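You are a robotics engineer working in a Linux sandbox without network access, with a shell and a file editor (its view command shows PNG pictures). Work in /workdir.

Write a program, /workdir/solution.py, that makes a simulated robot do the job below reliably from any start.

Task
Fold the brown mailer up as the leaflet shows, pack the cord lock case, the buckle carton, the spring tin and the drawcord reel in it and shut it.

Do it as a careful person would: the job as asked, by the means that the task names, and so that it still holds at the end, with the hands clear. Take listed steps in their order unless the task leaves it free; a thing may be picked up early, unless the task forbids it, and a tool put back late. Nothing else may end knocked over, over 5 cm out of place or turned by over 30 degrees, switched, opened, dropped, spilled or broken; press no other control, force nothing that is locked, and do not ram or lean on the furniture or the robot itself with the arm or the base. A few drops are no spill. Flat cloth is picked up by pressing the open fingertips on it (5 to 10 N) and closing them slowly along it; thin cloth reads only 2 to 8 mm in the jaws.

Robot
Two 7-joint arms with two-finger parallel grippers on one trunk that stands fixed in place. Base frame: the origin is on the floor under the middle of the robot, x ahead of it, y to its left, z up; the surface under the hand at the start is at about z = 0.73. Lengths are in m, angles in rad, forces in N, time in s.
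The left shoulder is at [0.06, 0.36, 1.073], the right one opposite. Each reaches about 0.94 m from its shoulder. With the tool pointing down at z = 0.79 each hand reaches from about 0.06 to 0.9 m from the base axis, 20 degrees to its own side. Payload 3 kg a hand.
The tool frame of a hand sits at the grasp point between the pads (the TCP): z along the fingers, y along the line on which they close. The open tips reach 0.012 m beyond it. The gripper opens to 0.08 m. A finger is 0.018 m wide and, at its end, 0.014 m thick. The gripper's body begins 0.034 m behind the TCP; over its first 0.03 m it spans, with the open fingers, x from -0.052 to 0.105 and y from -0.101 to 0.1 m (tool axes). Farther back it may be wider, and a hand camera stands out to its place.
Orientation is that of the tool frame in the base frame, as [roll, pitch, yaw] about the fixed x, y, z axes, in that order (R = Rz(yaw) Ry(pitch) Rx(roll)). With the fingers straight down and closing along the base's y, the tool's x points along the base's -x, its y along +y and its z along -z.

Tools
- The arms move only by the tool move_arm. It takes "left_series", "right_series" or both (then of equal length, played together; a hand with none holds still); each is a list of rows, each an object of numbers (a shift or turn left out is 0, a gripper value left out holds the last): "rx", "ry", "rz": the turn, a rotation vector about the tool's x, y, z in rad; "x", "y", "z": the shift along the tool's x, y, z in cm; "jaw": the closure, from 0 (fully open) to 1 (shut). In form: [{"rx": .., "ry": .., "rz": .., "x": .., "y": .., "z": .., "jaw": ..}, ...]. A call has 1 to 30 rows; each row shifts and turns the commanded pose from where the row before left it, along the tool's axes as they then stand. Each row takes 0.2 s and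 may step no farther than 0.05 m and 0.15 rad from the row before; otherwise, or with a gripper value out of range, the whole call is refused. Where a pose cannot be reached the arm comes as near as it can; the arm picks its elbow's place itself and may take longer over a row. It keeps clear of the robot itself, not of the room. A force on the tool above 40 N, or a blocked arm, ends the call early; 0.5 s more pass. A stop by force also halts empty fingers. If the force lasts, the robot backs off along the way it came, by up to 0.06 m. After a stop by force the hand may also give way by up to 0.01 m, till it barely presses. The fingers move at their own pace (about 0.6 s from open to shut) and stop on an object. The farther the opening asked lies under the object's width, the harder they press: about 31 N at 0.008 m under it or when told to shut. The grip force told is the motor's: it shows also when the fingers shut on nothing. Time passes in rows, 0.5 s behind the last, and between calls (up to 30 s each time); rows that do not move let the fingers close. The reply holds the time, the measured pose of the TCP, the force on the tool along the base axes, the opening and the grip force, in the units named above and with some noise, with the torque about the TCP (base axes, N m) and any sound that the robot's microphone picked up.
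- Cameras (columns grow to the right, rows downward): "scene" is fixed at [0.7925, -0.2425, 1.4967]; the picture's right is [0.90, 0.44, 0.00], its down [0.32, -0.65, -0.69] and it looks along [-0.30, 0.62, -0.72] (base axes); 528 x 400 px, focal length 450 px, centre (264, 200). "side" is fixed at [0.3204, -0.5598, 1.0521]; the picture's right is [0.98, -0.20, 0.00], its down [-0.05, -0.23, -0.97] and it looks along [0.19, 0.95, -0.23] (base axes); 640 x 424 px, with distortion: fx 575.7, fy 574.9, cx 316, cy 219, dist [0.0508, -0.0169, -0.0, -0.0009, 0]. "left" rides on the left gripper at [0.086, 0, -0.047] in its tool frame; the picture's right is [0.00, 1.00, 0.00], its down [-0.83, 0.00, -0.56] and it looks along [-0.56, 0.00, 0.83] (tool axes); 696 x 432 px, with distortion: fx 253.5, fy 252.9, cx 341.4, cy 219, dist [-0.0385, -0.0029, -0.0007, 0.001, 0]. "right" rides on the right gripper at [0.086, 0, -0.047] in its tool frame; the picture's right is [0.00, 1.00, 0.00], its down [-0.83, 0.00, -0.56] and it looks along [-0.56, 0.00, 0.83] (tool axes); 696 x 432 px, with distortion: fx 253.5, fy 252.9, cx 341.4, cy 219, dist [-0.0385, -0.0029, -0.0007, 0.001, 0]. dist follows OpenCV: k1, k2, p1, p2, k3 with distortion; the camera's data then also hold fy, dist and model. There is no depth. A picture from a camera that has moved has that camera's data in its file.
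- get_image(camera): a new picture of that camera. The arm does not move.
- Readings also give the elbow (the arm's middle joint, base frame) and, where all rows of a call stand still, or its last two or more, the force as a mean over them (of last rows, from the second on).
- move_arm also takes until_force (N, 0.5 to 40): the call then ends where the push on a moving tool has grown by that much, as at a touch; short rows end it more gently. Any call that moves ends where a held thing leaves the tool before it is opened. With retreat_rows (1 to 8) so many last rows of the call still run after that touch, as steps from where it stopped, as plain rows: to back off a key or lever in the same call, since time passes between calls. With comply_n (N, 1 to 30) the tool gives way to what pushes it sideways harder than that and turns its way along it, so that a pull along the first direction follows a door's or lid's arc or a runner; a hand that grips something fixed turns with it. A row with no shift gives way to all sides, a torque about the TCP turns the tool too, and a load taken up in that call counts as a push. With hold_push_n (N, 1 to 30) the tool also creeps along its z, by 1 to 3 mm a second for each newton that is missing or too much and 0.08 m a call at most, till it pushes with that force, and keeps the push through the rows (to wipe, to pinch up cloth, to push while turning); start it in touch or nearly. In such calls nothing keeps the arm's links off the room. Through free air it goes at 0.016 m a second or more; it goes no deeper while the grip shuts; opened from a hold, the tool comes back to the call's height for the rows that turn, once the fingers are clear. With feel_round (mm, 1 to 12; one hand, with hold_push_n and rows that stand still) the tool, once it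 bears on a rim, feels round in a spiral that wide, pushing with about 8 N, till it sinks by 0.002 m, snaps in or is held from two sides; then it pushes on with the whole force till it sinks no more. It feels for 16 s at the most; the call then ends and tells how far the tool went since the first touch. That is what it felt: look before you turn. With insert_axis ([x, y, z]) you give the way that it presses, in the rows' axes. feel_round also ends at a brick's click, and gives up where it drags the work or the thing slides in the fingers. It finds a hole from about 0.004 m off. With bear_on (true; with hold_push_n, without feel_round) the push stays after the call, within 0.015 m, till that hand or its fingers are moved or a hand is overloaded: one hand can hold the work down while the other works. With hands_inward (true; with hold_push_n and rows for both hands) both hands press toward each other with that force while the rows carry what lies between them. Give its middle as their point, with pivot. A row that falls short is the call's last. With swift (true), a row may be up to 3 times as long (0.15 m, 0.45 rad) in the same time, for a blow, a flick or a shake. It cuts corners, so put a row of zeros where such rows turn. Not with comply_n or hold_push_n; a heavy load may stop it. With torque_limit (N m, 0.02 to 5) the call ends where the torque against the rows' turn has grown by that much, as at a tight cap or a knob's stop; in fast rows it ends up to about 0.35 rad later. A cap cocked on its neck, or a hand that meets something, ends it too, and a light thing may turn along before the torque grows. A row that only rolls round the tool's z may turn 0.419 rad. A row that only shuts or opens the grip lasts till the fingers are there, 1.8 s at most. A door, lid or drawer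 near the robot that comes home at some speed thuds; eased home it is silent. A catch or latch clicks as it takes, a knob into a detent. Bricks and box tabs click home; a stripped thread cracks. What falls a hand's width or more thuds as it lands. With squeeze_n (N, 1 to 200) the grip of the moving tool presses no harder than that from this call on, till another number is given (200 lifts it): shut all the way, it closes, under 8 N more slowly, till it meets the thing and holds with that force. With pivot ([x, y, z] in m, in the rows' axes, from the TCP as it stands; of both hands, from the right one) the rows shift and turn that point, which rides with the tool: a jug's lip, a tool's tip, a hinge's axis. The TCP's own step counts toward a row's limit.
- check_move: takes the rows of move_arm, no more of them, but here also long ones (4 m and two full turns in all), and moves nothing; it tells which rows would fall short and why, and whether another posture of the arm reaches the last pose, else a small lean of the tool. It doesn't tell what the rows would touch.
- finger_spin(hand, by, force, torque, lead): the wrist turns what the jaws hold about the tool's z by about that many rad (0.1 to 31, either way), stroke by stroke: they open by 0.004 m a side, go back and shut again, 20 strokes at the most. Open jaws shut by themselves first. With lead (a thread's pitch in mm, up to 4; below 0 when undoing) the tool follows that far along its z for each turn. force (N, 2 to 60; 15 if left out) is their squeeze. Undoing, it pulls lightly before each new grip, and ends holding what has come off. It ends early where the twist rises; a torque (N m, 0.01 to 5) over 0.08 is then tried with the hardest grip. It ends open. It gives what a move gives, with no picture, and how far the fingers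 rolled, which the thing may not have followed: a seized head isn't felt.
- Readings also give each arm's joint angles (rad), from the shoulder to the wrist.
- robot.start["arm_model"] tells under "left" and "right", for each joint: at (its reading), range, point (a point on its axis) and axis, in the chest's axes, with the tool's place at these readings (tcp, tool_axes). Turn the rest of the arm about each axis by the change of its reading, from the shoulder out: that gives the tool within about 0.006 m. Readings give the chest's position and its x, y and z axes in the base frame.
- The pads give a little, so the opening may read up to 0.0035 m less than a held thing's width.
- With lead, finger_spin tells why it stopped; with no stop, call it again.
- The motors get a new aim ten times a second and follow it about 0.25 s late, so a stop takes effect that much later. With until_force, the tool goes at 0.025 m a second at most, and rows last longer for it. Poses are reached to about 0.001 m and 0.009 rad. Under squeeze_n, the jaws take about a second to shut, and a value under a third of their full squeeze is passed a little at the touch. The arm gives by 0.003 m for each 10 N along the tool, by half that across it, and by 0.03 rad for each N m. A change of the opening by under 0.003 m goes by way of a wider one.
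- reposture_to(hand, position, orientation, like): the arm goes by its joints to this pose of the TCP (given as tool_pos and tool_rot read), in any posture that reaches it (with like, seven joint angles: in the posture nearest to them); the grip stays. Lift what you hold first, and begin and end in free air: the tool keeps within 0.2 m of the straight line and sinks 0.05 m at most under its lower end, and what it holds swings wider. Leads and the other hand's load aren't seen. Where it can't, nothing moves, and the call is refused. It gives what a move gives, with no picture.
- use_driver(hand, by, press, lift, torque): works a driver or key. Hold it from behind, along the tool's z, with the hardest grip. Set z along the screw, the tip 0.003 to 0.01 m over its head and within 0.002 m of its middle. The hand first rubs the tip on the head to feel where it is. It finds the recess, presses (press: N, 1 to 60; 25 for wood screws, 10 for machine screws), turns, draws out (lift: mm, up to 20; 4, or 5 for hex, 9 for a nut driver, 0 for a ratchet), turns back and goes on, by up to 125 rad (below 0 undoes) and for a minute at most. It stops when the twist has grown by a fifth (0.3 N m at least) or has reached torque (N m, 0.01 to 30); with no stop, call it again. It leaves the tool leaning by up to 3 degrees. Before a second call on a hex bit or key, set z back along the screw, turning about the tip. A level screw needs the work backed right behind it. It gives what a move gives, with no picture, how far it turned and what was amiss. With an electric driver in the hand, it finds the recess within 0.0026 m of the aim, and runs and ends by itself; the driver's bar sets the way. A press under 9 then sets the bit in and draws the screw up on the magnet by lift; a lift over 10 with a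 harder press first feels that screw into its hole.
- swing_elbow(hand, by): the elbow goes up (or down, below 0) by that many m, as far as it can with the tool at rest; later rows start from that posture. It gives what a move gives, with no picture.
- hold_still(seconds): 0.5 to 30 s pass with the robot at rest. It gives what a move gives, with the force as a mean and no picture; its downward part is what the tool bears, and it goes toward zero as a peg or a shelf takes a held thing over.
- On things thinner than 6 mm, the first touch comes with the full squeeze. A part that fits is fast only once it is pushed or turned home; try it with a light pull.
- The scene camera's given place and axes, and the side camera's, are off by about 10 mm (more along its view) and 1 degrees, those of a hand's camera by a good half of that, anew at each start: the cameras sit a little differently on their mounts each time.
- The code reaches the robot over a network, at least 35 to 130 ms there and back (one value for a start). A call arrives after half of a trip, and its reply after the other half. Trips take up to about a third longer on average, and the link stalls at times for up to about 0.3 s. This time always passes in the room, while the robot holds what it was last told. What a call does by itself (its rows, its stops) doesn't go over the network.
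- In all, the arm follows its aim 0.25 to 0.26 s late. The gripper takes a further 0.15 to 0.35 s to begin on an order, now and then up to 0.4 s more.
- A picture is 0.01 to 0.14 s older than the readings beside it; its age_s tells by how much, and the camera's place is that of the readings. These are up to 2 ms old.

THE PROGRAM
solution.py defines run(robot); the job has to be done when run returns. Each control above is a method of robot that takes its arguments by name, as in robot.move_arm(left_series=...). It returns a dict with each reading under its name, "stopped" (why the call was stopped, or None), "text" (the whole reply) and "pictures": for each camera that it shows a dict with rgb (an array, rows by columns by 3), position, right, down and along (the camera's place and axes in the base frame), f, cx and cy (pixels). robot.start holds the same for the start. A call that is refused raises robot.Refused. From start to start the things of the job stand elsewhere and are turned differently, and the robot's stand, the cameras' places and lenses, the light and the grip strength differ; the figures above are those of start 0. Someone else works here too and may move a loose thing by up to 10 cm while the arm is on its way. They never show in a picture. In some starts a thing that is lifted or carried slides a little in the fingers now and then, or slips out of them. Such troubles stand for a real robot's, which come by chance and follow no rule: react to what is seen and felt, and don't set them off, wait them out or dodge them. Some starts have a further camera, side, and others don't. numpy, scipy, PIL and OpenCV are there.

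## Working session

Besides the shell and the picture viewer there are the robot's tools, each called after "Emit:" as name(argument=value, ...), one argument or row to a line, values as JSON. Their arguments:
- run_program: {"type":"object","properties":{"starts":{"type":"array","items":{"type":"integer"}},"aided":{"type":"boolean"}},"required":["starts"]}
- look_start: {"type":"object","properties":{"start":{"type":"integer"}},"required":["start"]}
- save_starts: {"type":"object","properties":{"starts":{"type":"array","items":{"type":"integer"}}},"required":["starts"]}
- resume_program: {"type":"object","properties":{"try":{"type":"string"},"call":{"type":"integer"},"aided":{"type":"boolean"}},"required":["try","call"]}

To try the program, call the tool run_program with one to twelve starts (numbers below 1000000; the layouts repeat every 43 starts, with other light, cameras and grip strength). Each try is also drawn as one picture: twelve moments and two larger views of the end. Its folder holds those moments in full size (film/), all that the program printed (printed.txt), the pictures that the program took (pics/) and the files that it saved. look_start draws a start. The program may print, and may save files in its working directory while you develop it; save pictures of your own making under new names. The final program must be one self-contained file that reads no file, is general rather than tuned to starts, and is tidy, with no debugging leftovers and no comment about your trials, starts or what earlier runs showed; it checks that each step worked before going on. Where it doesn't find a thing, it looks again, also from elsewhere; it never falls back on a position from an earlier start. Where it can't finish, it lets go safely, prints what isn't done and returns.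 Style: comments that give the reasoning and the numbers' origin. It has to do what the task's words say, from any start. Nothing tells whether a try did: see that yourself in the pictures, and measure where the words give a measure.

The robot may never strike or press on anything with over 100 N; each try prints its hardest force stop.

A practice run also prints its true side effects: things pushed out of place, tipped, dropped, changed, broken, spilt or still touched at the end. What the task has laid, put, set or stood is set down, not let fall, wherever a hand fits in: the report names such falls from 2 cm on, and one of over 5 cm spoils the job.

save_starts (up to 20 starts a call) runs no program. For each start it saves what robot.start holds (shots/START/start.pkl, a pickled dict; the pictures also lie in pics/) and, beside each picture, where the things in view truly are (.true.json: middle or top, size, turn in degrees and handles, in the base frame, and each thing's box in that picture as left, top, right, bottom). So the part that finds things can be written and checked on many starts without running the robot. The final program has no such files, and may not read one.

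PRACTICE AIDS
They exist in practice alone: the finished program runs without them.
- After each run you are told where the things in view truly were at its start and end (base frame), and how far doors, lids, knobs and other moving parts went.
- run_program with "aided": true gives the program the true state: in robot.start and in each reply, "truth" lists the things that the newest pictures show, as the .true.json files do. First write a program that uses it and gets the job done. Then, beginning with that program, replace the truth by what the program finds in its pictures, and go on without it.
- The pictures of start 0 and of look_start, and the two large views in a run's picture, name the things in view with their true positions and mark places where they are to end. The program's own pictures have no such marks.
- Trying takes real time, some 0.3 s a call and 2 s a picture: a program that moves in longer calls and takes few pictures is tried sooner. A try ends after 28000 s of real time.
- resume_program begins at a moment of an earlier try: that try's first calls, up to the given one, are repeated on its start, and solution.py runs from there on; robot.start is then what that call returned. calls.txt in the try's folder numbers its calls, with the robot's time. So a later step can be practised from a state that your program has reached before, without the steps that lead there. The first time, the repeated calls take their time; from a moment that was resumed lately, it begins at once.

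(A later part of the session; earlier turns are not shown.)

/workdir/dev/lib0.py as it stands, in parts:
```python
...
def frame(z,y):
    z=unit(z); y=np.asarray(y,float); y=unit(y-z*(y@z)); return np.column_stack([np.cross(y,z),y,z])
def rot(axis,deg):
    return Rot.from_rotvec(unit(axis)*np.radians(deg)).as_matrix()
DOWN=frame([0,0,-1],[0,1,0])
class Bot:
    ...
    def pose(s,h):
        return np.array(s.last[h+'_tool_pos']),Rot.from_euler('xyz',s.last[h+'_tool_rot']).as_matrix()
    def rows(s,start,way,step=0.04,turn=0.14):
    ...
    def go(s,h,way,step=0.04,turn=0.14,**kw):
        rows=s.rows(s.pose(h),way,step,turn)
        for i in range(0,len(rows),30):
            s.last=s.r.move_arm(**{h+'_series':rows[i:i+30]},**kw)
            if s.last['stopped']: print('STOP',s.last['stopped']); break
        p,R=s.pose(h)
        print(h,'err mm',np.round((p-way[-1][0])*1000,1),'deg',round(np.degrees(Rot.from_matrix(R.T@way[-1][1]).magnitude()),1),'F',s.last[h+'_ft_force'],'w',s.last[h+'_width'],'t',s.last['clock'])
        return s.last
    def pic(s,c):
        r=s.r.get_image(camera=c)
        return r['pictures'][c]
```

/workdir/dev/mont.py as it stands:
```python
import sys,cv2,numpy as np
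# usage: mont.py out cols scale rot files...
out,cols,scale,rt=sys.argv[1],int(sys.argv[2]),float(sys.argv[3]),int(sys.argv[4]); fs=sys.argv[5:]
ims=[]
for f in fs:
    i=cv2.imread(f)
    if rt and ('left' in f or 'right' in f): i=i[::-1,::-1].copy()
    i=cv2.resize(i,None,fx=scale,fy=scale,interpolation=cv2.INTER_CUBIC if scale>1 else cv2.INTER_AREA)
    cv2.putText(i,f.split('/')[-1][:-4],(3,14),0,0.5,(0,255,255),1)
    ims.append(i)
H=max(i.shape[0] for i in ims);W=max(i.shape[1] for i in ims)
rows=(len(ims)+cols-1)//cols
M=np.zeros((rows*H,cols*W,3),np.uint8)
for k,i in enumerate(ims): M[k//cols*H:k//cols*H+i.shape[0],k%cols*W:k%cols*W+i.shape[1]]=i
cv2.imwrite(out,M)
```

View /tmp/m.png

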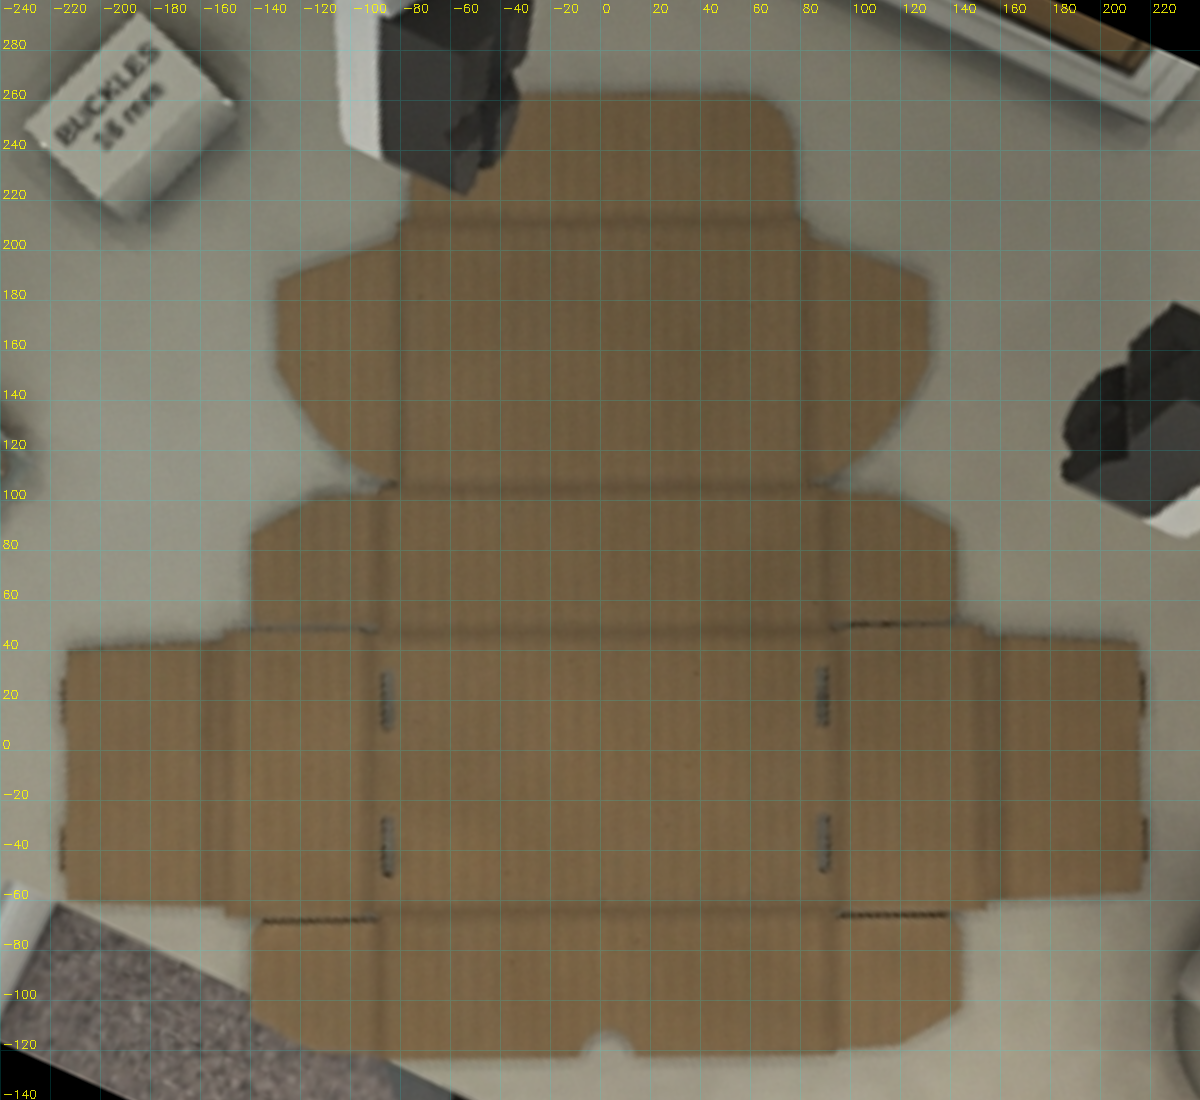

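View /tmp/m2.png

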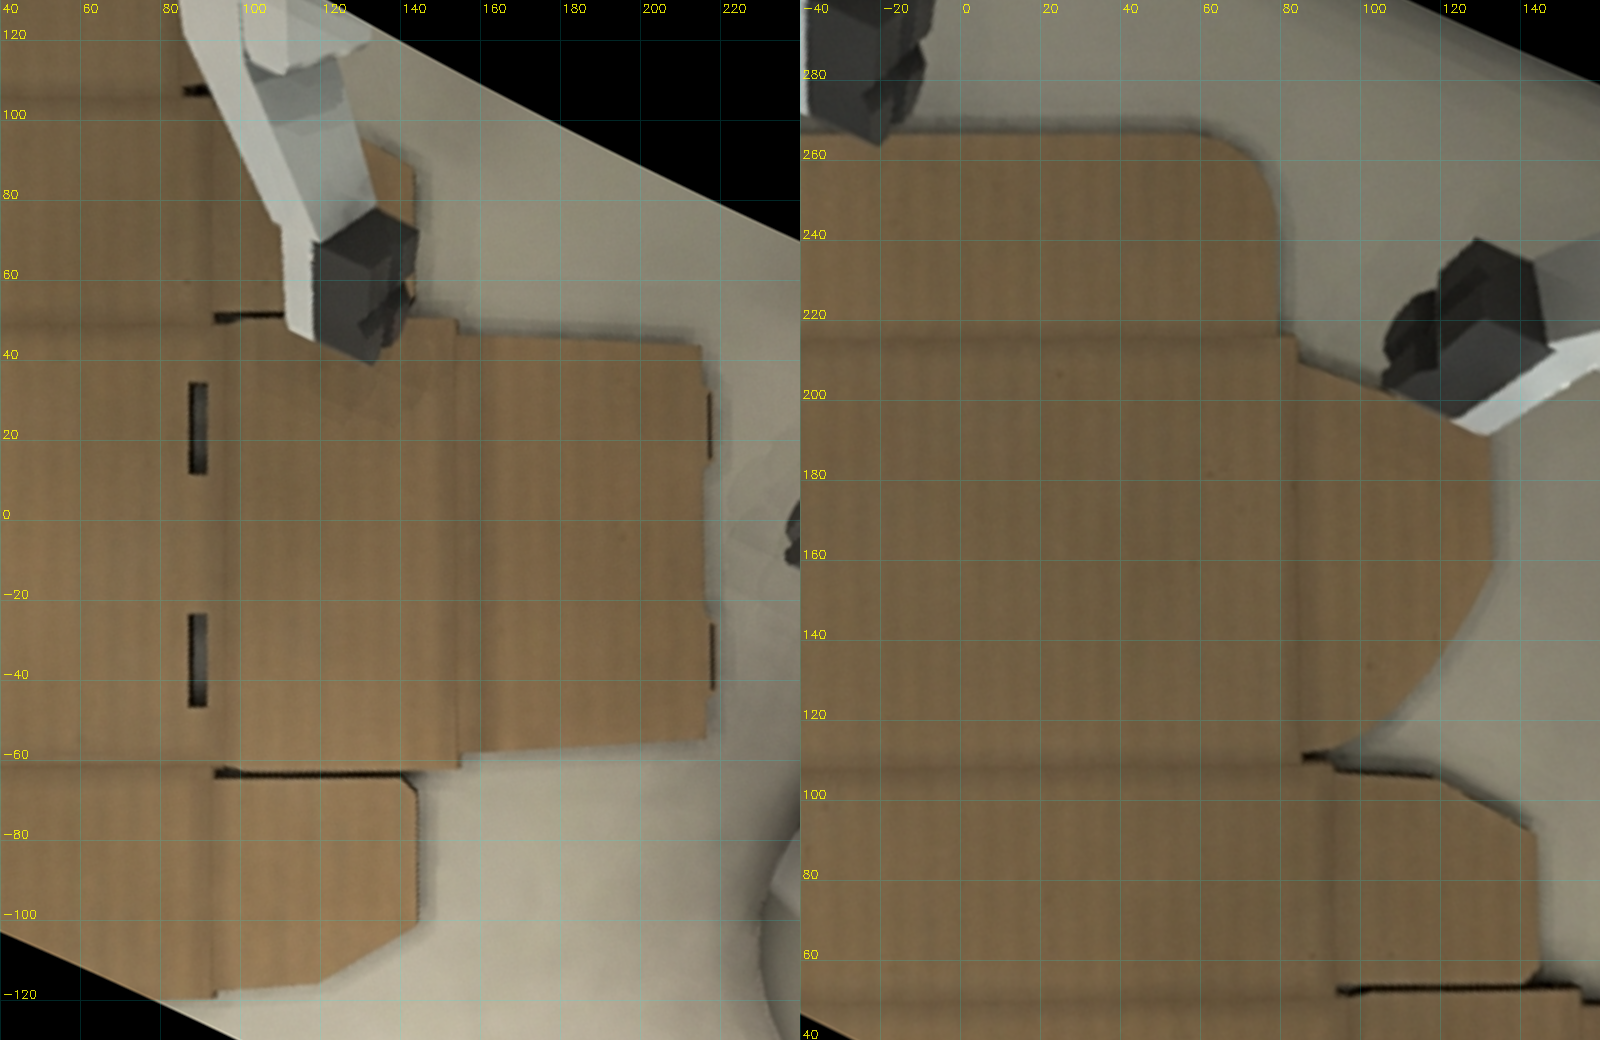

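```bash
cd /workdir/dev && cat > e1.py <<'E'
import time
def run(robot):
    b=Bot(robot)
    CAM=np.array([0.086,0,-0.047]); 
    def campose(pos,along,right):
        C=frame(along,right)  # z along, y right
        T=frame([-0.563,0,0.8265],[0,1,0])
        R=C@T.T
        return np.array(pos)-R@CAM,R
    def show(t,h='right'):
        print(t,b.last[h+'_tool_pos'],b.last[h+'_tool_rot'],b.last[h+'_ft_force'],b.last['clock'])
    b.go('right',[([0.45,-0.05,1.0],DOWN)]); show('a')
    b.last=robot.hold_still(seconds=0.5); show('hold')
    b.last=robot.hold_still(seconds=1); show('hold')
    for i in range(3):
        b.last=robot.move_arm(right_series=[dict(y=4),dict(y=4)]); show('y+8')
    b.last=robot.hold_still(seconds=1); show('hold')
    for i in range(3):
        b.last=robot.move_arm(right_series=[dict(y=-4),dict(y=-4),{}]); show('y-8')
    b.last=robot.hold_still(seconds=1); show('hold')
    for i in range(4):
        b.last=robot.move_arm(right_series=[dict(z=0.05)]); show('z.5mm')
    # look at the right hand with the left camera
    P=np.array([0.45,0.05,0.95])
    b.go('right',[(P,DOWN),(P,DOWN)])
    R=frame([0,-1,-0.15],[1,0,0])
    r=robot.check_move(left_series=b.rows(b.pose('left'),[campose(P+[0,0.2,0.02],[0,-1,0],[1,0,0])],1,3)); print(r['text'], r.keys())
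    b.go('left',[campose([0.45,0.45,1.0],[0,-1,-1],[1,0,0]),campose(P+[0,0.22,0.02],[0,-1,0],[1,0,0])])
    b.pic('left'); show('p1'); print(b.last['text'])
    R=rot([0,0,1],-90)@DOWN
    b.go('right',[(P,R),(P,R)]); b.pic('left'); show('p2')
    b.go('left',[campose(P+[0,0.15,0.0],[0,-1,0],[1,0,0])]);b.pic('left')
    b.go('right',[(P,R,1),(P,R),(P,R),(P,R),(P,R)]); b.pic('left'); show('p3');b.pic('right'); b.pic('side')
    R=rot([0,0,1],90)@DOWN
    b.go('left',[campose(P+[0,0.25,0.02],[0,-1,0],[1,0,0])])
    b.go('right',[(P,DOWN),(P,R),(P,R)]); b.pic('left'); show('p4')
E
cat lib0.py e1.py > ../solution.py
```

```text
(no output)
```

Emit:
run_program(
  starts=[0],
  aided=true,
)

```text
start 0: the program ran to its end; ended at 38 s after 30 calls; force stops 0; side effects: none; picture: runs/006_start0/film.png
truly, at the start (base frame, m): brown mailer middle [0.448, 0.131, 0.731], turned -64.0 degrees; cord lock case middle [0.448, 0.426, 0.741], turned 75.0 degrees; brown mailer inside top [0.451, 0.133, 0.733], turned -64.0 degrees; buckle carton middle [0.6, 0.409, 0.74], turned -19.0 degrees; spring tin middle [0.742, 0.546, 0.74], turned 11.0 degrees; drawcord reel middle [0.36, 0.527, 0.74], turned 147.0 degrees; brown mailer right outer wall middle [0.501, 0.021, 0.731], turned to -0.0 degrees (shut 90.0, open 0.0); brown mailer right wall top middle [0.515, -0.008, 0.731], turned to 0.0 degrees (shut 90.0, open 0.0); brown mailer right front ear middle [0.422, -0.008, 0.731], turned to -0.0 degrees (shut 90.0, open 0.0); brown mailer right back ear middle [0.572, 0.065, 0.731], turned to 0.0 degrees (shut 90.0, open 0.0); brown mailer right inner wall middle [0.529, -0.037, 0.731], turned to 0.0 degrees (shut 90.0, open 0.0); brown mailer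 front wall middle [0.372, 0.095, 0.731], turned to 0.0 degrees (shut 90.0, open 0.0); brown mailer back wall middle [0.524, 0.168, 0.731], turned to -0.0 degrees (shut 90.0, open 0.0); brown mailer right lid wing middle [0.644, 0.112, 0.731], turned to 0.0 degrees (shut 90.0, open 0.0); brown mailer lid middle [0.598, 0.204, 0.731], turned to -0.0 degrees (shut 90.0, open 0.0); liner ring middle [0.475, -0.165, 0.75], turned -90.0 degrees
truly, at the end (base frame, m): brown mailer middle [0.448, 0.131, 0.731], turned -64.0 degrees; cord lock case middle [0.448, 0.426, 0.741], turned 75.0 degrees; brown mailer inside top [0.451, 0.133, 0.733], turned -64.0 degrees; buckle carton middle [0.6, 0.409, 0.74], turned -19.0 degrees; spring tin middle [0.742, 0.546, 0.74], turned 11.0 degrees; drawcord reel middle [0.36, 0.527, 0.74], turned 147.0 degrees; brown mailer right outer wall middle [0.501, 0.021, 0.731], turned to -0.0 degrees (shut 90.0, open 0.0); brown mailer right front ear middle [0.422, -0.008, 0.731], turned to -0.0 degrees (shut 90.0, open 0.0); brown mailer right wall top middle [0.515, -0.008, 0.731], turned to 0.0 degrees (shut 90.0, open 0.0); brown mailer front wall middle [0.372, 0.095, 0.731], turned to 0.0 degrees (shut 90.0, open 0.0); brown mailer right inner wall middle [0.529, -0.037, 0.731], turned to 0.0 degrees (shut 90.0, open 0.0); brown mailer right back ear middle [0.572, 0.065, 0.731], turned to 0.0 degrees (shut 90.0, open 0.0); brown mailer back wall middle [0.524, 0.168, 0.731], turned to -0.0 degrees (shut 90.0, open 0.0); brown mailer left outer wall middle [0.394, 0.242, 0.731], turned to -0.0 degrees (shut 90.0, open 0.0); brown mailer left back ear middle [0.473, 0.271, 0.731], turned to 0.0 degrees (shut 90.0, open 0.0); brown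 mailer left front ear middle [0.323, 0.198, 0.731], turned to -0.0 degrees (shut 90.0, open 0.0)
truly, parts that move: brown mailer right outer wall turns from 90 (shut) to 0 (open) degrees: -0 at the start, -0 to -0 on the way, -0 at the end; brown mailer right wall top turns from 90 (shut) to 0 (open) degrees: 0 at the start, 0 to 0 on the way, 0 at the end; brown mailer right front ear turns from 90 (shut) to 0 (open) degrees: -0 at the start, -0 to -0 on the way, -0 at the end; brown mailer right back ear turns from 90 (shut) to 0 (open) degrees: 0 at the start, 0 to 0 on the way, 0 at the end; brown mailer right inner wall turns from 90 (shut) to 0 (open) degrees: 0 at the start, 0 to 0 on the way, 0 at the end; brown mailer front wall turns from 90 (shut) to 0 (open) degrees: 0 at the start, 0 to 0 on the way, 0 at the end; brown mailer back wall turns from 90 (shut) to 0 (open) degrees: -0 at the start, -0 to -0 on the way, -0 at the end; brown mailer right lid wing turns from 90 (shut) to 0 (open) degrees: 0 at the start, 0 to 0 on the way, 0 at the end
, 3.141] [-0.1, 0.6, -0.9] 6.1
y+8 [0.4517, 0.1094, 1.0003] [-3.14, 0.0, 3.141] [0.0, -0.2, 0.2] 7.2
y+8 [0.4503, 0.1897, 1.0006] [3.141, 0.0, 3.141] [-0.8, 0.1, 0.2] 8.9
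hold [0.4503, 0.1897, 1.0006] [3.141, 0.0, 3.141] [0.0, -0.6, 0.3] 10.5
y-8 [0.4483, 0.1107, 1.0005] [3.14, 0.0, 3.141] [0.4, 0.2, -0.6] 11.7
y-8 [0.4511, 0.0293, 1.0001] [3.14, 0.0, 3.141] [-0.9, -0.5, 0.2] 12.8
y-8 [0.4484, -0.0511, 1.0005] [3.14, 0.0, 3.141] [-0.6, -0.2, 0.2] 14.0
hold [0.4483, -0.0507, 1.0005] [3.141, 0.0, 3.141] [-0.5, -0.4, 0.6] 15.6
z.5mm [0.4492, -0.05, 1.0004] [3.141, 0.0, 3.141] [0.3, 0.1, -0.5] 16.4
z.5mm [0.4499, -0.0495, 0.9996] [3.141, 0.0, 3.141] [-0.4, -0.3, -0.2] 17.1
z.5mm [0.45, -0.0498, 0.9984] [3.141, 0.0, 3.141] [0.3, 0.5, -0.2] 17.9
z.5mm [0.45, -0.0498, 0.9984] [3.141, 0.0, 3.141] [0.3, -0.2, -0.6] 18.7
right err mm [ 0.7 -0.4  2.1] deg 0.0 F [-1.0, 0.0, -0.6] w 0.08 t 20.1
every row is in reach dict_keys(['stopped', 'text', 'every row is in reach', 'truth', 'pictures'])
left err mm [0.2 0.6 0.3] deg 0.5 F [0.3, -0.1, 0.2] w 0.0798 t 24.3
p1 [0.4506, 0.0496, 0.9522] [3.141, 0.0, 3.141] [-0.9, 1.1, -0.5] 24.3
clock: 24.3
left_tool_pos: [0.4502, 0.1833, 1.0149]
left_tool_rot: [3.138, 0.965, 1.566]
left_ft_force: [0.3, -0.1, 0.2]
left_ft_torque: [0.0, 0.0, -0.01]
left_width: 0.0798
left_finger_force: 0.0
left_joint angles: [0.419, -0.269, -0.291, 2.644, 1.143, 1.005, -2.224]
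left_elbow: [0.0628, 0.3849, 1.398]
right_tool_pos: [0.4506, 0.0496, 0.9522]
right_tool_rot: [3.141, 0.0, 3.141]
right_ft_force: [-0.9, 1.1, -0.5]
right_ft_torque: [0.01, -0.02, -0.01]
right_width: 0.08
right_finger_force: 0.1
right_joint angles: [0.66, 0.204, 0.152, 2.135, -0.044, 0.805, 0.838]
right_elbow: [0.1701, -0.2626, 1.3664]
left joints allow a turn about the tool's z of: [1.396, -4.189]
chest position: [-0.0002, -0.0001, 1.073]
chest axes: [[1.0, 0.0, 0.0001], [0.0, 1.0, 0.0], [-0.0001, 0.0, 1.0]]
right err mm [-1.1  0.4 -3. ] deg 0.2 F [-0.2, 0.0, 0.9] w 0.08 t 27.7
p2 [0.4489, 0.0504, 0.947] [-3.141, -0.003, 1.571] [-0.2, 0.0, 0.9] 27.7
left err mm [1.8 7.7 3.1] deg 0.4 F [0.1, 21.1, 5.3] w 0.0798 t 28.8
right err mm [ 1.8 -3.8 -2.5] deg 0.3 F [-0.6, -33.0, -12.0] w 0.0 t 30.4
p3 [0.4518, 0.0462, 0.9475] [-3.14, 0.005, 1.573] [-0.6, -33.0, -12.0] 30.4
left err mm [ -5.  -13.9  -5.1] deg 0.1 F [-0.3, -0.6, 0.2] w 0.0798 t 31.9
right err mm [ 0.  -0.2 -0.8] deg 0.2 F [-0.4, 0.0, -1.0] w 0.0 t 37.5
p4 [0.45, 0.0498, 0.9492] [-3.138, -0.002, -1.571] [-0.4, 0.0, -1.0] 37.5
```

```bash
cd /workdir;  python3 dev/mont.py /tmp/m.png 2 1.1 1 $(ls runs/006_start0/pics/*.png | tail -n +5)
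```

```text
(no output)
```

View /tmp/m.png

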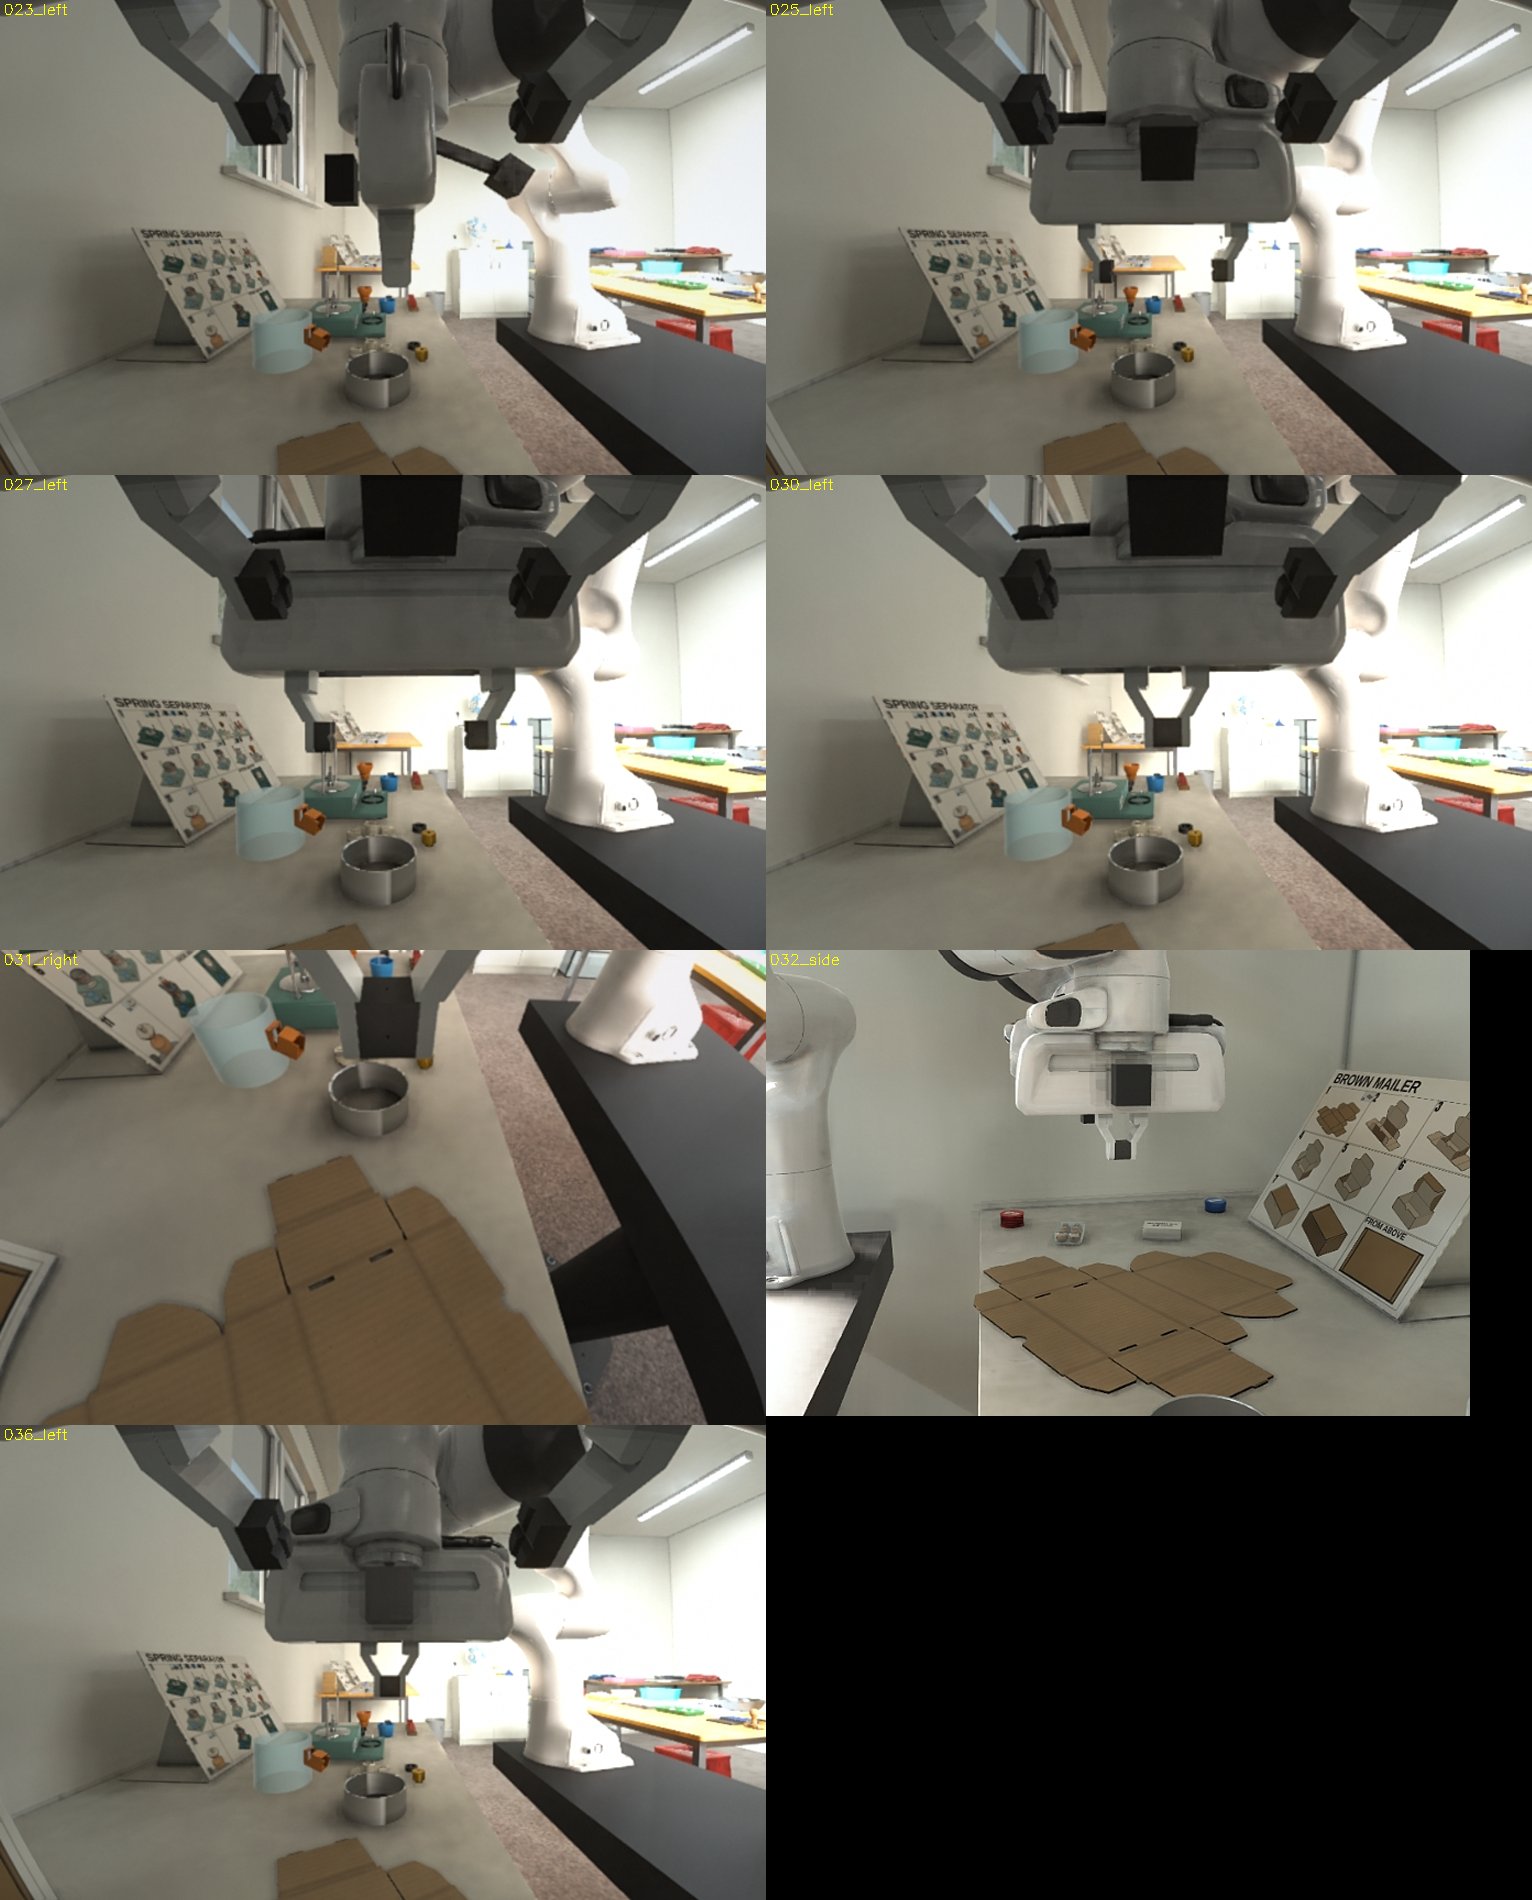

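```bash
cd /workdir/dev && head -8 ../runs/006_start0/printed.txt; cat > lib1.py <<'E'
import numpy as np, cv2, pickle, json
from scipy.spatial.transform import Rotation as Rot
np.set_printoptions(precision=1,suppress=True,linewidth=160)
def unit(v):
    v=np.asarray(v,float); return v/np.linalg.norm(v)
def frame(z,y):
    z=unit(z); y=np.asarray(y,float); y=unit(y-z*(y@z)); return np.column_stack([np.cross(y,z),y,z])
def rot(axis,deg):
    return Rot.from_rotvec(unit(axis)*np.radians(deg)).as_matrix()
X,Y,Z=np.eye(3)
DOWN=frame([0,0,-1],[0,1,0])
SHORT={'front wall':'F','back wall':'B','lid':'L','tuck flap':'T'}
for s_,k_ in (('left','l'),('right','r')):
    for a_,b_ in (('outer wall','O'),('wall top','P'),('inner wall','I'),('front ear','fe'),('back ear','be'),('lid wing','W')): SHORT[s_+' '+a_]=k_+b_
class Bot:
    """poses in the mailer frame, mm"""
    def __init__(s,robot):
        s.r=robot; s.last=robot.start; s.O=np.zeros(3); s.Q=np.eye(3)
        s.cmd={h:s.wpose(h) for h in ('left','right')}
    def wpose(s,h):
        return np.array(s.last[h+'_tool_pos']),Rot.from_euler('xyz',s.last[h+'_tool_rot']).as_matrix()
    def setframe(s,c,yaw):
        s.O=np.array([c[0],c[1],0.73]); s.Q=rot(Z,yaw)
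    def truth(s):
        t=s.last.get('truth'); t=t['things'] if isinstance(t,dict) else t
        return {x['name']:x for x in t}
    def trueframe(s):
        m=s.truth()['brown mailer']; s.setframe(m['centre'],m['yaw'])
    def angles(s):
        T=s.truth(); o=' '.join(f"{SHORT[n[13:]]}={t['now']:.0f}" for n,t in sorted(T.items()) if 'now' in t and n[13:] in SHORT and abs(t['now'])>0.5)
        if 'brown mailer' in T:
            m=T['brown mailer']; o+=f" M{s.Q.T@(np.array(m['centre'])-s.O)*1000} y{m['yaw']} t{m['tilt']}"
        return o
    def W(s,p,R): return s.O+s.Q@np.asarray(p,float)/1000, s.Q@R
    def pose(s,h):
        p,R=s.wpose(h); return s.Q.T@(p-s.O)*1000,s.Q.T@R
    def cpose(s,h):
        p,R=s.cmd[h]; return s.Q.T@(p-s.O)*1000,s.Q.T@R
    def force(s,h): return s.Q.T@np.array(s.last[h+'_ft_force'])
    def rows(s,h,way,step,turn):
        out=[]; p,R=s.cmd[h]
        for (q,Q,*j) in way:
            q,Q=s.W(q,Q); rv=Rot.from_matrix(R.T@Q).as_rotvec()
            n=max(1,int(np.ceil(np.linalg.norm(q-p)*1000/step-1e-6)),int(np.ceil(np.linalg.norm(rv)/turn)))
            d=(q-p)/n
            for i in range(n):
                t=R.T@d*100
                row=dict(x=t[0],y=t[1],z=t[2],rx=rv[0]/n,ry=rv[1]/n,rz=rv[2]/n)
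                if j and j[0] is not None: row['jaw']=j[0]
                R=R@Rot.from_rotvec(rv/n).as_matrix(); p=p+d
                out.append(({k:float(v) for k,v in row.items()},(p,R)))
        return out
    def go(s,h,way,step=40,turn=0.14,tag='',quiet=False,**kw):
        rows=s.rows(h,way,step,turn)
        for i in range(0,len(rows),30):
            part=rows[i:i+30]
            s.last=s.r.move_arm(**{h+'_series':[r for r,_ in part]},**kw)
            s.cmd[h]=part[-1][1]
            notes=[l for l in s.last['text'].split('\n') if 'reach' in l or 'short' in l]
            if notes: print('NOTE',notes); s.cmd[h]=s.wpose(h)
            if s.last['stopped']:
                print('STOP',s.last['stopped']); s.cmd[h]=s.wpose(h); break
        if not quiet: s.show(h,tag,way[-1][0])
        return s.last
    def show(s,h,tag='',aim=None):
        p,R=s.pose(h)
        print(tag,h[0],p,'e',(p-aim) if aim is not None else '','F',s.force(h),'w',round(s.last[h+'_width']*1000,1),'|',s.angles(),s.last.get('sound',''),[l for l in s.last['text'].split('\n') if 'sound' in l or 'heard' in l] or '')
    def wait(s,t): s.last=s.r.hold_still(seconds=t)
    def pic(s,c):
        r=s.r.get_image(camera=c)
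        if 'truth' in r: s.last=dict(s.last,truth=r['truth'])
        return r['pictures'][c]
E
cat > e2.py <<'E'
def run(robot):
    b=Bot(robot); b.trueframe()
    # left holds the base, leaning toward -x; right lifts the right side flap
    RL=rot(Y,-25)@frame(-Z,Y)   # camera toward -x
    RR=frame(-Z,-Y)             # camera toward +x
    RR=frame(-Z,-X)
    print(RL,RR)
    b.go('right',[([260,0,200],RR,1)])
    b.go('left',[([-60,0,250],RL,1),([20,0,40],RL),([20,0,25],RL)])
    b.go('left',[([20,0,5],RL)],step=3,until_force=8,tag='touch')
    b.wait(0.5); b.show('left')
    b.go('right',[([240,0,60],RR),([240,0,20],RR)])
    b.go('right',[([240,0,5],RR)],step=2,until_force=3,tag='table')
    b.wait(0.5); b.show('right')
    p,_=b.pose('right'); z=p[2]+0.7
    b.go('right',[([240,0,z],RR)]); b.pic('side')
    b.go('right',[([215,0,z],RR)],step=2,until_force=2.5,tag='edge')
    b.wait(0.5); b.show('right')
    p,_=b.pose('right'); x0=p[0]
    for dz in [2,4,6,9,12,16,20,25,30]:
        r=58; x=x0-0.5-(r-np.sqrt(r*r-dz*dz))
        b.go('right',[([x,0,z+dz],RR)],step=2,tag=f'up{dz}')
    b.pic('side')
E
cat lib1.py e2.py > ../solution.py
```

```text
right err mm [-1.  -1.2 -0.7] deg 0.0 F [0.7, -0.1, -0.1] w 0.08 t 1.7
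a [0.449, -0.0512, 0.9993] [3.141, 0.0, 3.141] [0.7, -0.1, -0.1] 1.7
hold [0.4491, -0.0511, 0.9992] [3.141, 0.0, 3.141] [0.7, 0.0, 0.4] 2.8
hold [0.4491, -0.0511, 0.9993] [3.141, 0.0, 3.141] [-0.6, 0.0, 0.3] 4.3
y+8 [0.4508, 0.0284, 1.0001] [3.141, 0.0, 3.141] [-0.1, 0.6, -0.9] 6.1
y+8 [0.4517, 0.1094, 1.0003] [-3.14, 0.0, 3.141] [0.0, -0.2, 0.2] 7.2
y+8 [0.4503, 0.1897, 1.0006] [3.141, 0.0, 3.141] [-0.8, 0.1, 0.2] 8.9
hold [0.4503, 0.1897, 1.0006] [3.141, 0.0, 3.141] [0.0, -0.6, 0.3] 10.5
```

Emit:
run_program(
  starts=[0],
  aided=true,
)

```text
start 0: the program ran to its end; ended at 27 s after 21 calls; force stops 0; side effects: sample box is still touched; picture: runs/007_start0/film.png
truly, at the start (base frame, m): brown mailer middle [0.448, 0.131, 0.731], turned -64.0 degrees; cord lock case middle [0.448, 0.426, 0.741], turned 75.0 degrees; brown mailer inside top [0.451, 0.133, 0.733], turned -64.0 degrees; buckle carton middle [0.6, 0.409, 0.74], turned -19.0 degrees; spring tin middle [0.742, 0.546, 0.74], turned 11.0 degrees; drawcord reel middle [0.36, 0.527, 0.74], turned 147.0 degrees; brown mailer right outer wall middle [0.501, 0.021, 0.731], turned to -0.0 degrees (shut 90.0, open 0.0); brown mailer right wall top middle [0.515, -0.008, 0.731], turned to 0.0 degrees (shut 90.0, open 0.0); brown mailer right front ear middle [0.422, -0.008, 0.731], turned to -0.0 degrees (shut 90.0, open 0.0); brown mailer right back ear middle [0.572, 0.065, 0.731], turned to 0.0 degrees (shut 90.0, open 0.0); brown mailer right inner wall middle [0.529, -0.037, 0.731], turned to 0.0 degrees (shut 90.0, open 0.0); brown mailer front wall middle [0.372, 0.095, 0.731], turned to 0.0 degrees (shut 90.0, open 0.0); brown mailer back wall middle [0.524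, 0.168, 0.731], turned to -0.0 degrees (shut 90.0, open 0.0); brown mailer right lid wing middle [0.644, 0.112, 0.731], turned to 0.0 degrees (shut 90.0, open 0.0); brown mailer lid middle [0.598, 0.204, 0.731], turned to -0.0 degrees (shut 90.0, open 0.0); liner ring middle [0.475, -0.165, 0.75], turned -90.0 degrees
truly, at the end (base frame, m): brown mailer middle [0.445, 0.142, 0.731], turned -65.0 degrees; cord lock case middle [0.448, 0.426, 0.741], turned 75.0 degrees; brown mailer inside top [0.448, 0.144, 0.733], turned -65.0 degrees; buckle carton middle [0.6, 0.409, 0.74], turned -19.0 degrees; spring tin middle [0.742, 0.546, 0.74], turned 11.0 degrees; drawcord reel middle [0.36, 0.527, 0.74], turned 147.0 degrees; brown mailer right inner wall middle [0.524, -0.027, 0.732], turned to -0.0 degrees (shut 90.0, open 0.0); brown mailer right wall top middle [0.511, 0.002, 0.732], turned to -0.0 degrees (shut 90.0, open 0.0); brown mailer right outer wall middle [0.497, 0.031, 0.732], turned to 0.0 degrees (shut 90.0, open 0.0); brown mailer front wall middle [0.368, 0.106, 0.732], turned to 0.0 degrees (shut 90.0, open 0.0); brown mailer back wall middle [0.521, 0.178, 0.731], turned to -0.0 degrees (shut 90.0, open 0.0); brown mailer right front ear middle [0.418, 0.003, 0.732], turned to 0.0 degrees (shut 90.0, open 0.0); brown mailer right back ear middle [0.569, 0.074, 0.732], turned to 0.0 degrees (shut 90.0, open 0.0); liner ring middle [0.475, -0.165, 0.75], turned -90.0 degrees; brown mailer left outer wall middle [0.392, 0.253, 0.732], turned to 0.0 degrees (shut 90.0, open 0.0); brown mailer left front ear middle [0.321, 0.21, 0.732], turned to 0.0 degrees (shut 90.0, open 0.0)
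truly, parts that move: brown mailer right outer wall turns from 90 (shut) to 0 (open) degrees: -0 at the start, -0 to -0 on the way, 0 at the end; brown mailer right wall top turns from 90 (shut) to 0 (open) degrees: 0 at the start, 0 to 0 on the way, -0 at the end; brown mailer right front ear turns from 90 (shut) to 0 (open) degrees: -0 at the start, -0 to -0 on the way, 0 at the end; brown mailer right back ear turns from 90 (shut) to 0 (open) degrees: 0 at the start, 0 to 0 on the way, 0 at the end; brown mailer right inner wall turns from 90 (shut) to 0 (open) degrees: 0 at the start, 0 to 0 on the way, -0 at the end; brown mailer front wall turns from 90 (shut) to 0 (open) degrees: 0 at the start, 0 to 0 on the way, 0 at the end; brown mailer back wall turns from 90 (shut) to 0 (open) degrees: -0 at the start, -0 to -0 on the way, -0 at the end; brown mailer right lid wing turns from 90 (shut) to 0 (open) degrees: 0 at the start, 0 to 0 on the way, 0 at the end
[[-0.9  0.   0.4]
 [ 0.   1.   0. ]
 [-0.4  0.  -0.9]] [[ 0. -1. -0.]
 [-1.  0. -0.]
 [ 0.  0. -1.]]
 r [261.3   0.8 200.3] e [1.3 0.8 0.3] F [-0.   0.1  0.3] w 0.0 |  M[0. 0. 1.] y-64.0 t0  
 l [22.1  0.4 24.6] e [ 2.1  0.4 -0.4] F [0.3 0.5 0.6] w 0.0 |  M[0. 0. 1.] y-64.0 t0  
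STOP stopped in row 4 (left hand): the force on the tool changed by as much as was asked; the commanded pose now lies on the row's line, as far along as the tool got
touch l [21.4  0.1 17.9] e [ 1.4  0.1 12.9] F [-0.6  0.4  0.7] w 0.0 |  M[0. 0. 1.] y-64.0 t0  
 l [21.5  0.2 17.9] e  F [1.2 0.1 0.3] w 0.0 |  M[0. 0. 1.] y-64.0 t0  
 r [237.8  -0.   19.6] e [-2.2 -0.  -0.4] F [-0.4 -0.   0.4] w 0.0 |  M[0. 0. 1.] y-64.0 t0  
STOP stopped in row 6 (right hand): the force on the tool changed by as much as was asked; the commanded pose now lies on the row's line, as far along as the tool got
table r [240.3   0.4  12.3] e [0.3 0.4 7.3] F [ 0.3  0.1 -0.2] w 0.0 |  M[0. 0. 1.] y-64.0 t0  
 r [240.3   0.4  12.3] e  F [-0.2  0.2 -0.8] w 0.0 |  M[0. 0. 1.] y-64.0 t0  
 r [240.3   0.4  12.3] e [ 0.3  0.4 -0.7] F [ 0.1 -0.3  0. ] w 0.0 |  M[0. 0. 1.] y-64.0 t0  
edge r [216.    1.   13.1] e [1.  1.  0.1] F [ 0.6 -0.1  0.1] w 0.0 |  M[-11.6   1.2   2. ] y-65.0 t0  
 r [216.    1.1  13.1] e  F [ 0.2  0.  -0.2] w 0.0 |  M[-11.6   1.2   1. ] y-65.0 t0  
up2 r [216.    1.2  14.6] e [ 0.5  1.2 -0.4] F [-0.1  0.3  0.1] w 0.0 |  M[-11.6   1.2   1. ] y-65.0 t0  
up4 r [216.4   0.8  16. ] e [ 1.   0.8 -1. ] F [ 0.1 -0.4  0.2] w 0.0 |  M[-11.6   1.2   1. ] y-65.0 t0  
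up6 r [216.5   1.   18.4] e [ 1.3  1.  -0.6] F [-0.6  0.1  1. ] w 0.0 |  M[-11.6   1.2   1. ] y-65.0 t0  
up9 r [216.4   1.2  22.1] e [1.6 1.2 0.1] F [-0.1 -0.7 -0.2] w 0.0 |  M[-11.6   1.2   1. ] y-65.0 t0  
up12 r [216.1   1.1  25.5] e [1.8 1.1 0.5] F [ 0.5  0.4 -0.2] w 0.0 |  M[-11.6   1.2   1. ] y-65.0 t0  
up16 r [214.6   1.1  29.3] e [1.3 1.1 0.3] F [-1.1 -0.6  0.7] w 0.0 |  M[-11.6   1.2   1. ] y-65.0 t0  
up20 r [213.4   0.9  33.3] e [1.4 0.9 0.3] F [-0.6 -0.1  0.7] w 0.0 |  M[-11.2   2.1   1. ] y-65.0 t0  
up25 r [211.    0.7  38.1] e [1.2 0.7 0.1] F [ 1.3 -0.7 -0.4] w 0.0 |  M[-11.2   2.1   1. ] y-65.0 t0  
up30 r [208.3   0.9  43.1] e [1.1 0.9 0.1] F [-0.5 -0.5 -0.7] w 0.0 |  M[-11.2   2.1   1. ] y-65.0 t0
```

```bash
cd /workdir; R=$(ls -d runs/* | tail -1); cat $R/printed.txt; python3 dev/mont.py /tmp/m.png 2 1.1 1 $(ls $R/pics/*.png | tail -n +5)
```

```text
[[-0.9  0.   0.4]
 [ 0.   1.   0. ]
 [-0.4  0.  -0.9]] [[ 0. -1. -0.]
 [-1.  0. -0.]
 [ 0.  0. -1.]]
 r [261.3   0.8 200.3] e [1.3 0.8 0.3] F [-0.   0.1  0.3] w 0.0 |  M[0. 0. 1.] y-64.0 t0  
 l [22.1  0.4 24.6] e [ 2.1  0.4 -0.4] F [0.3 0.5 0.6] w 0.0 |  M[0. 0. 1.] y-64.0 t0  
STOP stopped in row 4 (left hand): the force on the tool changed by as much as was asked; the commanded pose now lies on the row's line, as far along as the tool got
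touch l [21.4  0.1 17.9] e [ 1.4  0.1 12.9] F [-0.6  0.4  0.7] w 0.0 |  M[0. 0. 1.] y-64.0 t0  
 l [21.5  0.2 17.9] e  F [1.2 0.1 0.3] w 0.0 |  M[0. 0. 1.] y-64.0 t0  
 r [237.8  -0.   19.6] e [-2.2 -0.  -0.4] F [-0.4 -0.   0.4] w 0.0 |  M[0. 0. 1.] y-64.0 t0  
STOP stopped in row 6 (right hand): the force on the tool changed by as much as was asked; the commanded pose now lies on the row's line, as far along as the tool got
table r [240.3   0.4  12.3] e [0.3 0.4 7.3] F [ 0.3  0.1 -0.2] w 0.0 |  M[0. 0. 1.] y-64.0 t0  
 r [240.3   0.4  12.3] e  F [-0.2  0.2 -0.8] w 0.0 |  M[0. 0. 1.] y-64.0 t0  
 r [240.3   0.4  12.3] e [ 0.3  0.4 -0.7] F [ 0.1 -0.3  0. ] w 0.0 |  M[0. 0. 1.] y-64.0 t0  
edge r [216.    1.   13.1] e [1.  1.  0.1] F [ 0.6 -0.1  0.1] w 0.0 |  M[-11.6   1.2   2. ] y-65.0 t0  
 r [216.    1.1  13.1] e  F [ 0.2  0.  -0.2] w 0.0 |  M[-11.6   1.2   1. ] y-65.0 t0  
up2 r [216.    1.2  14.6] e [ 0.5  1.2 -0.4] F [-0.1  0.3  0.1] w 0.0 |  M[-11.6   1.2   1. ] y-65.0 t0  
up4 r [216.4   0.8  16. ] e [ 1.   0.8 -1. ] F [ 0.1 -0.4  0.2] w 0.0 |  M[-11.6   1.2   1. ] y-65.0 t0  
up6 r [216.5   1.   18.4] e [ 1.3  1.  -0.6] F [-0.6  0.1  1. ] w 0.0 |  M[-11.6   1.2   1. ] y-65.0 t0  
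up9 r [216.4   1.2  22.1] e [1.6 1.2 0.1] F [-0.1 -0.7 -0.2] w 0.0 |  M[-11.6   1.2   1. ] y-65.0 t0  
up12 r [216.1   1.1  25.5] e [1.8 1.1 0.5] F [ 0.5  0.4 -0.2] w 0.0 |  M[-11.6   1.2   1. ] y-65.0 t0  
up16 r [214.6   1.1  29.3] e [1.3 1.1 0.3] F [-1.1 -0.6  0.7] w 0.0 |  M[-11.6   1.2   1. ] y-65.0 t0  
up20 r [213.4   0.9  33.3] e [1.4 0.9 0.3] F [-0.6 -0.1  0.7] w 0.0 |  M[-11.2   2.1   1. ] y-65.0 t0  
up25 r [211.    0.7  38.1] e [1.2 0.7 0.1] F [ 1.3 -0.7 -0.4] w 0.0 |  M[-11.2   2.1   1. ] y-65.0 t0  
up30 r [208.3   0.9  43.1] e [1.1 0.9 0.1] F [-0.5 -0.5 -0.7] w 0.0 |  M[-11.2   2.1   1. ] y-65.0 t0  
```

View /tmp/m.png

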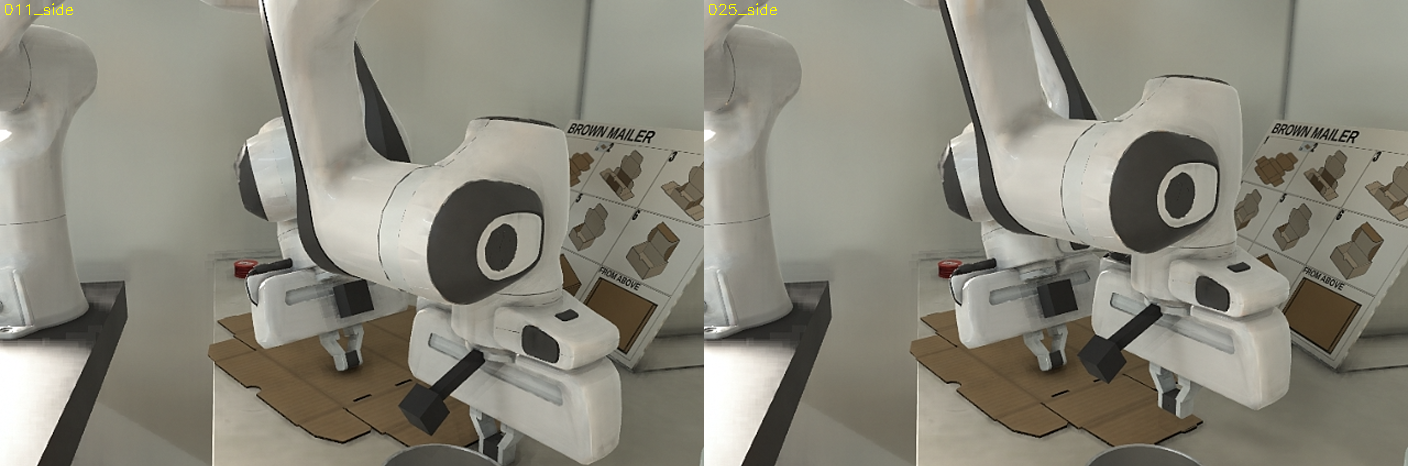

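```bash
cd /workdir/dev && cat > e2.py <<'E'
def run(robot):
    b=Bot(robot); b.trueframe()
    RL=rot(Y,-25)@frame(-Z,Y)   # camera toward -x
    RR=frame(-Z,-X)
    b.go('right',[([260,0,200],RR,1)],quiet=1)
    b.go('left',[([-60,0,250],RL,1),([20,0,40],RL),([20,0,25],RL)],quiet=1)
    b.go('left',[([20,0,13],RL)]*3,step=3,tag='press')
    b.go('right',[([240,0,60],RR),([240,0,20],RR)],quiet=1)
    z=12.9
    b.go('right',[([240,0,z],RR)]*2,step=2)
    for x in [232,230,228,227,226,225]:
        b.go('right',[([x,0,z],RR)]*3,step=2,tag='edge')
    x0=225
    for dz in [2,4,6,9,12,16,20,25,30,35,40]:
        r=58; x=x0-(r-np.sqrt(r*r-dz*dz))*0.7
        b.go('right',[([x,0,z+dz],RR)]*3,step=2,tag=f'up{dz}')
    b.show('left')
    b.pic('side')
E
cat lib1.py e2.py > ../solution.py
```

```text
(no output)
```

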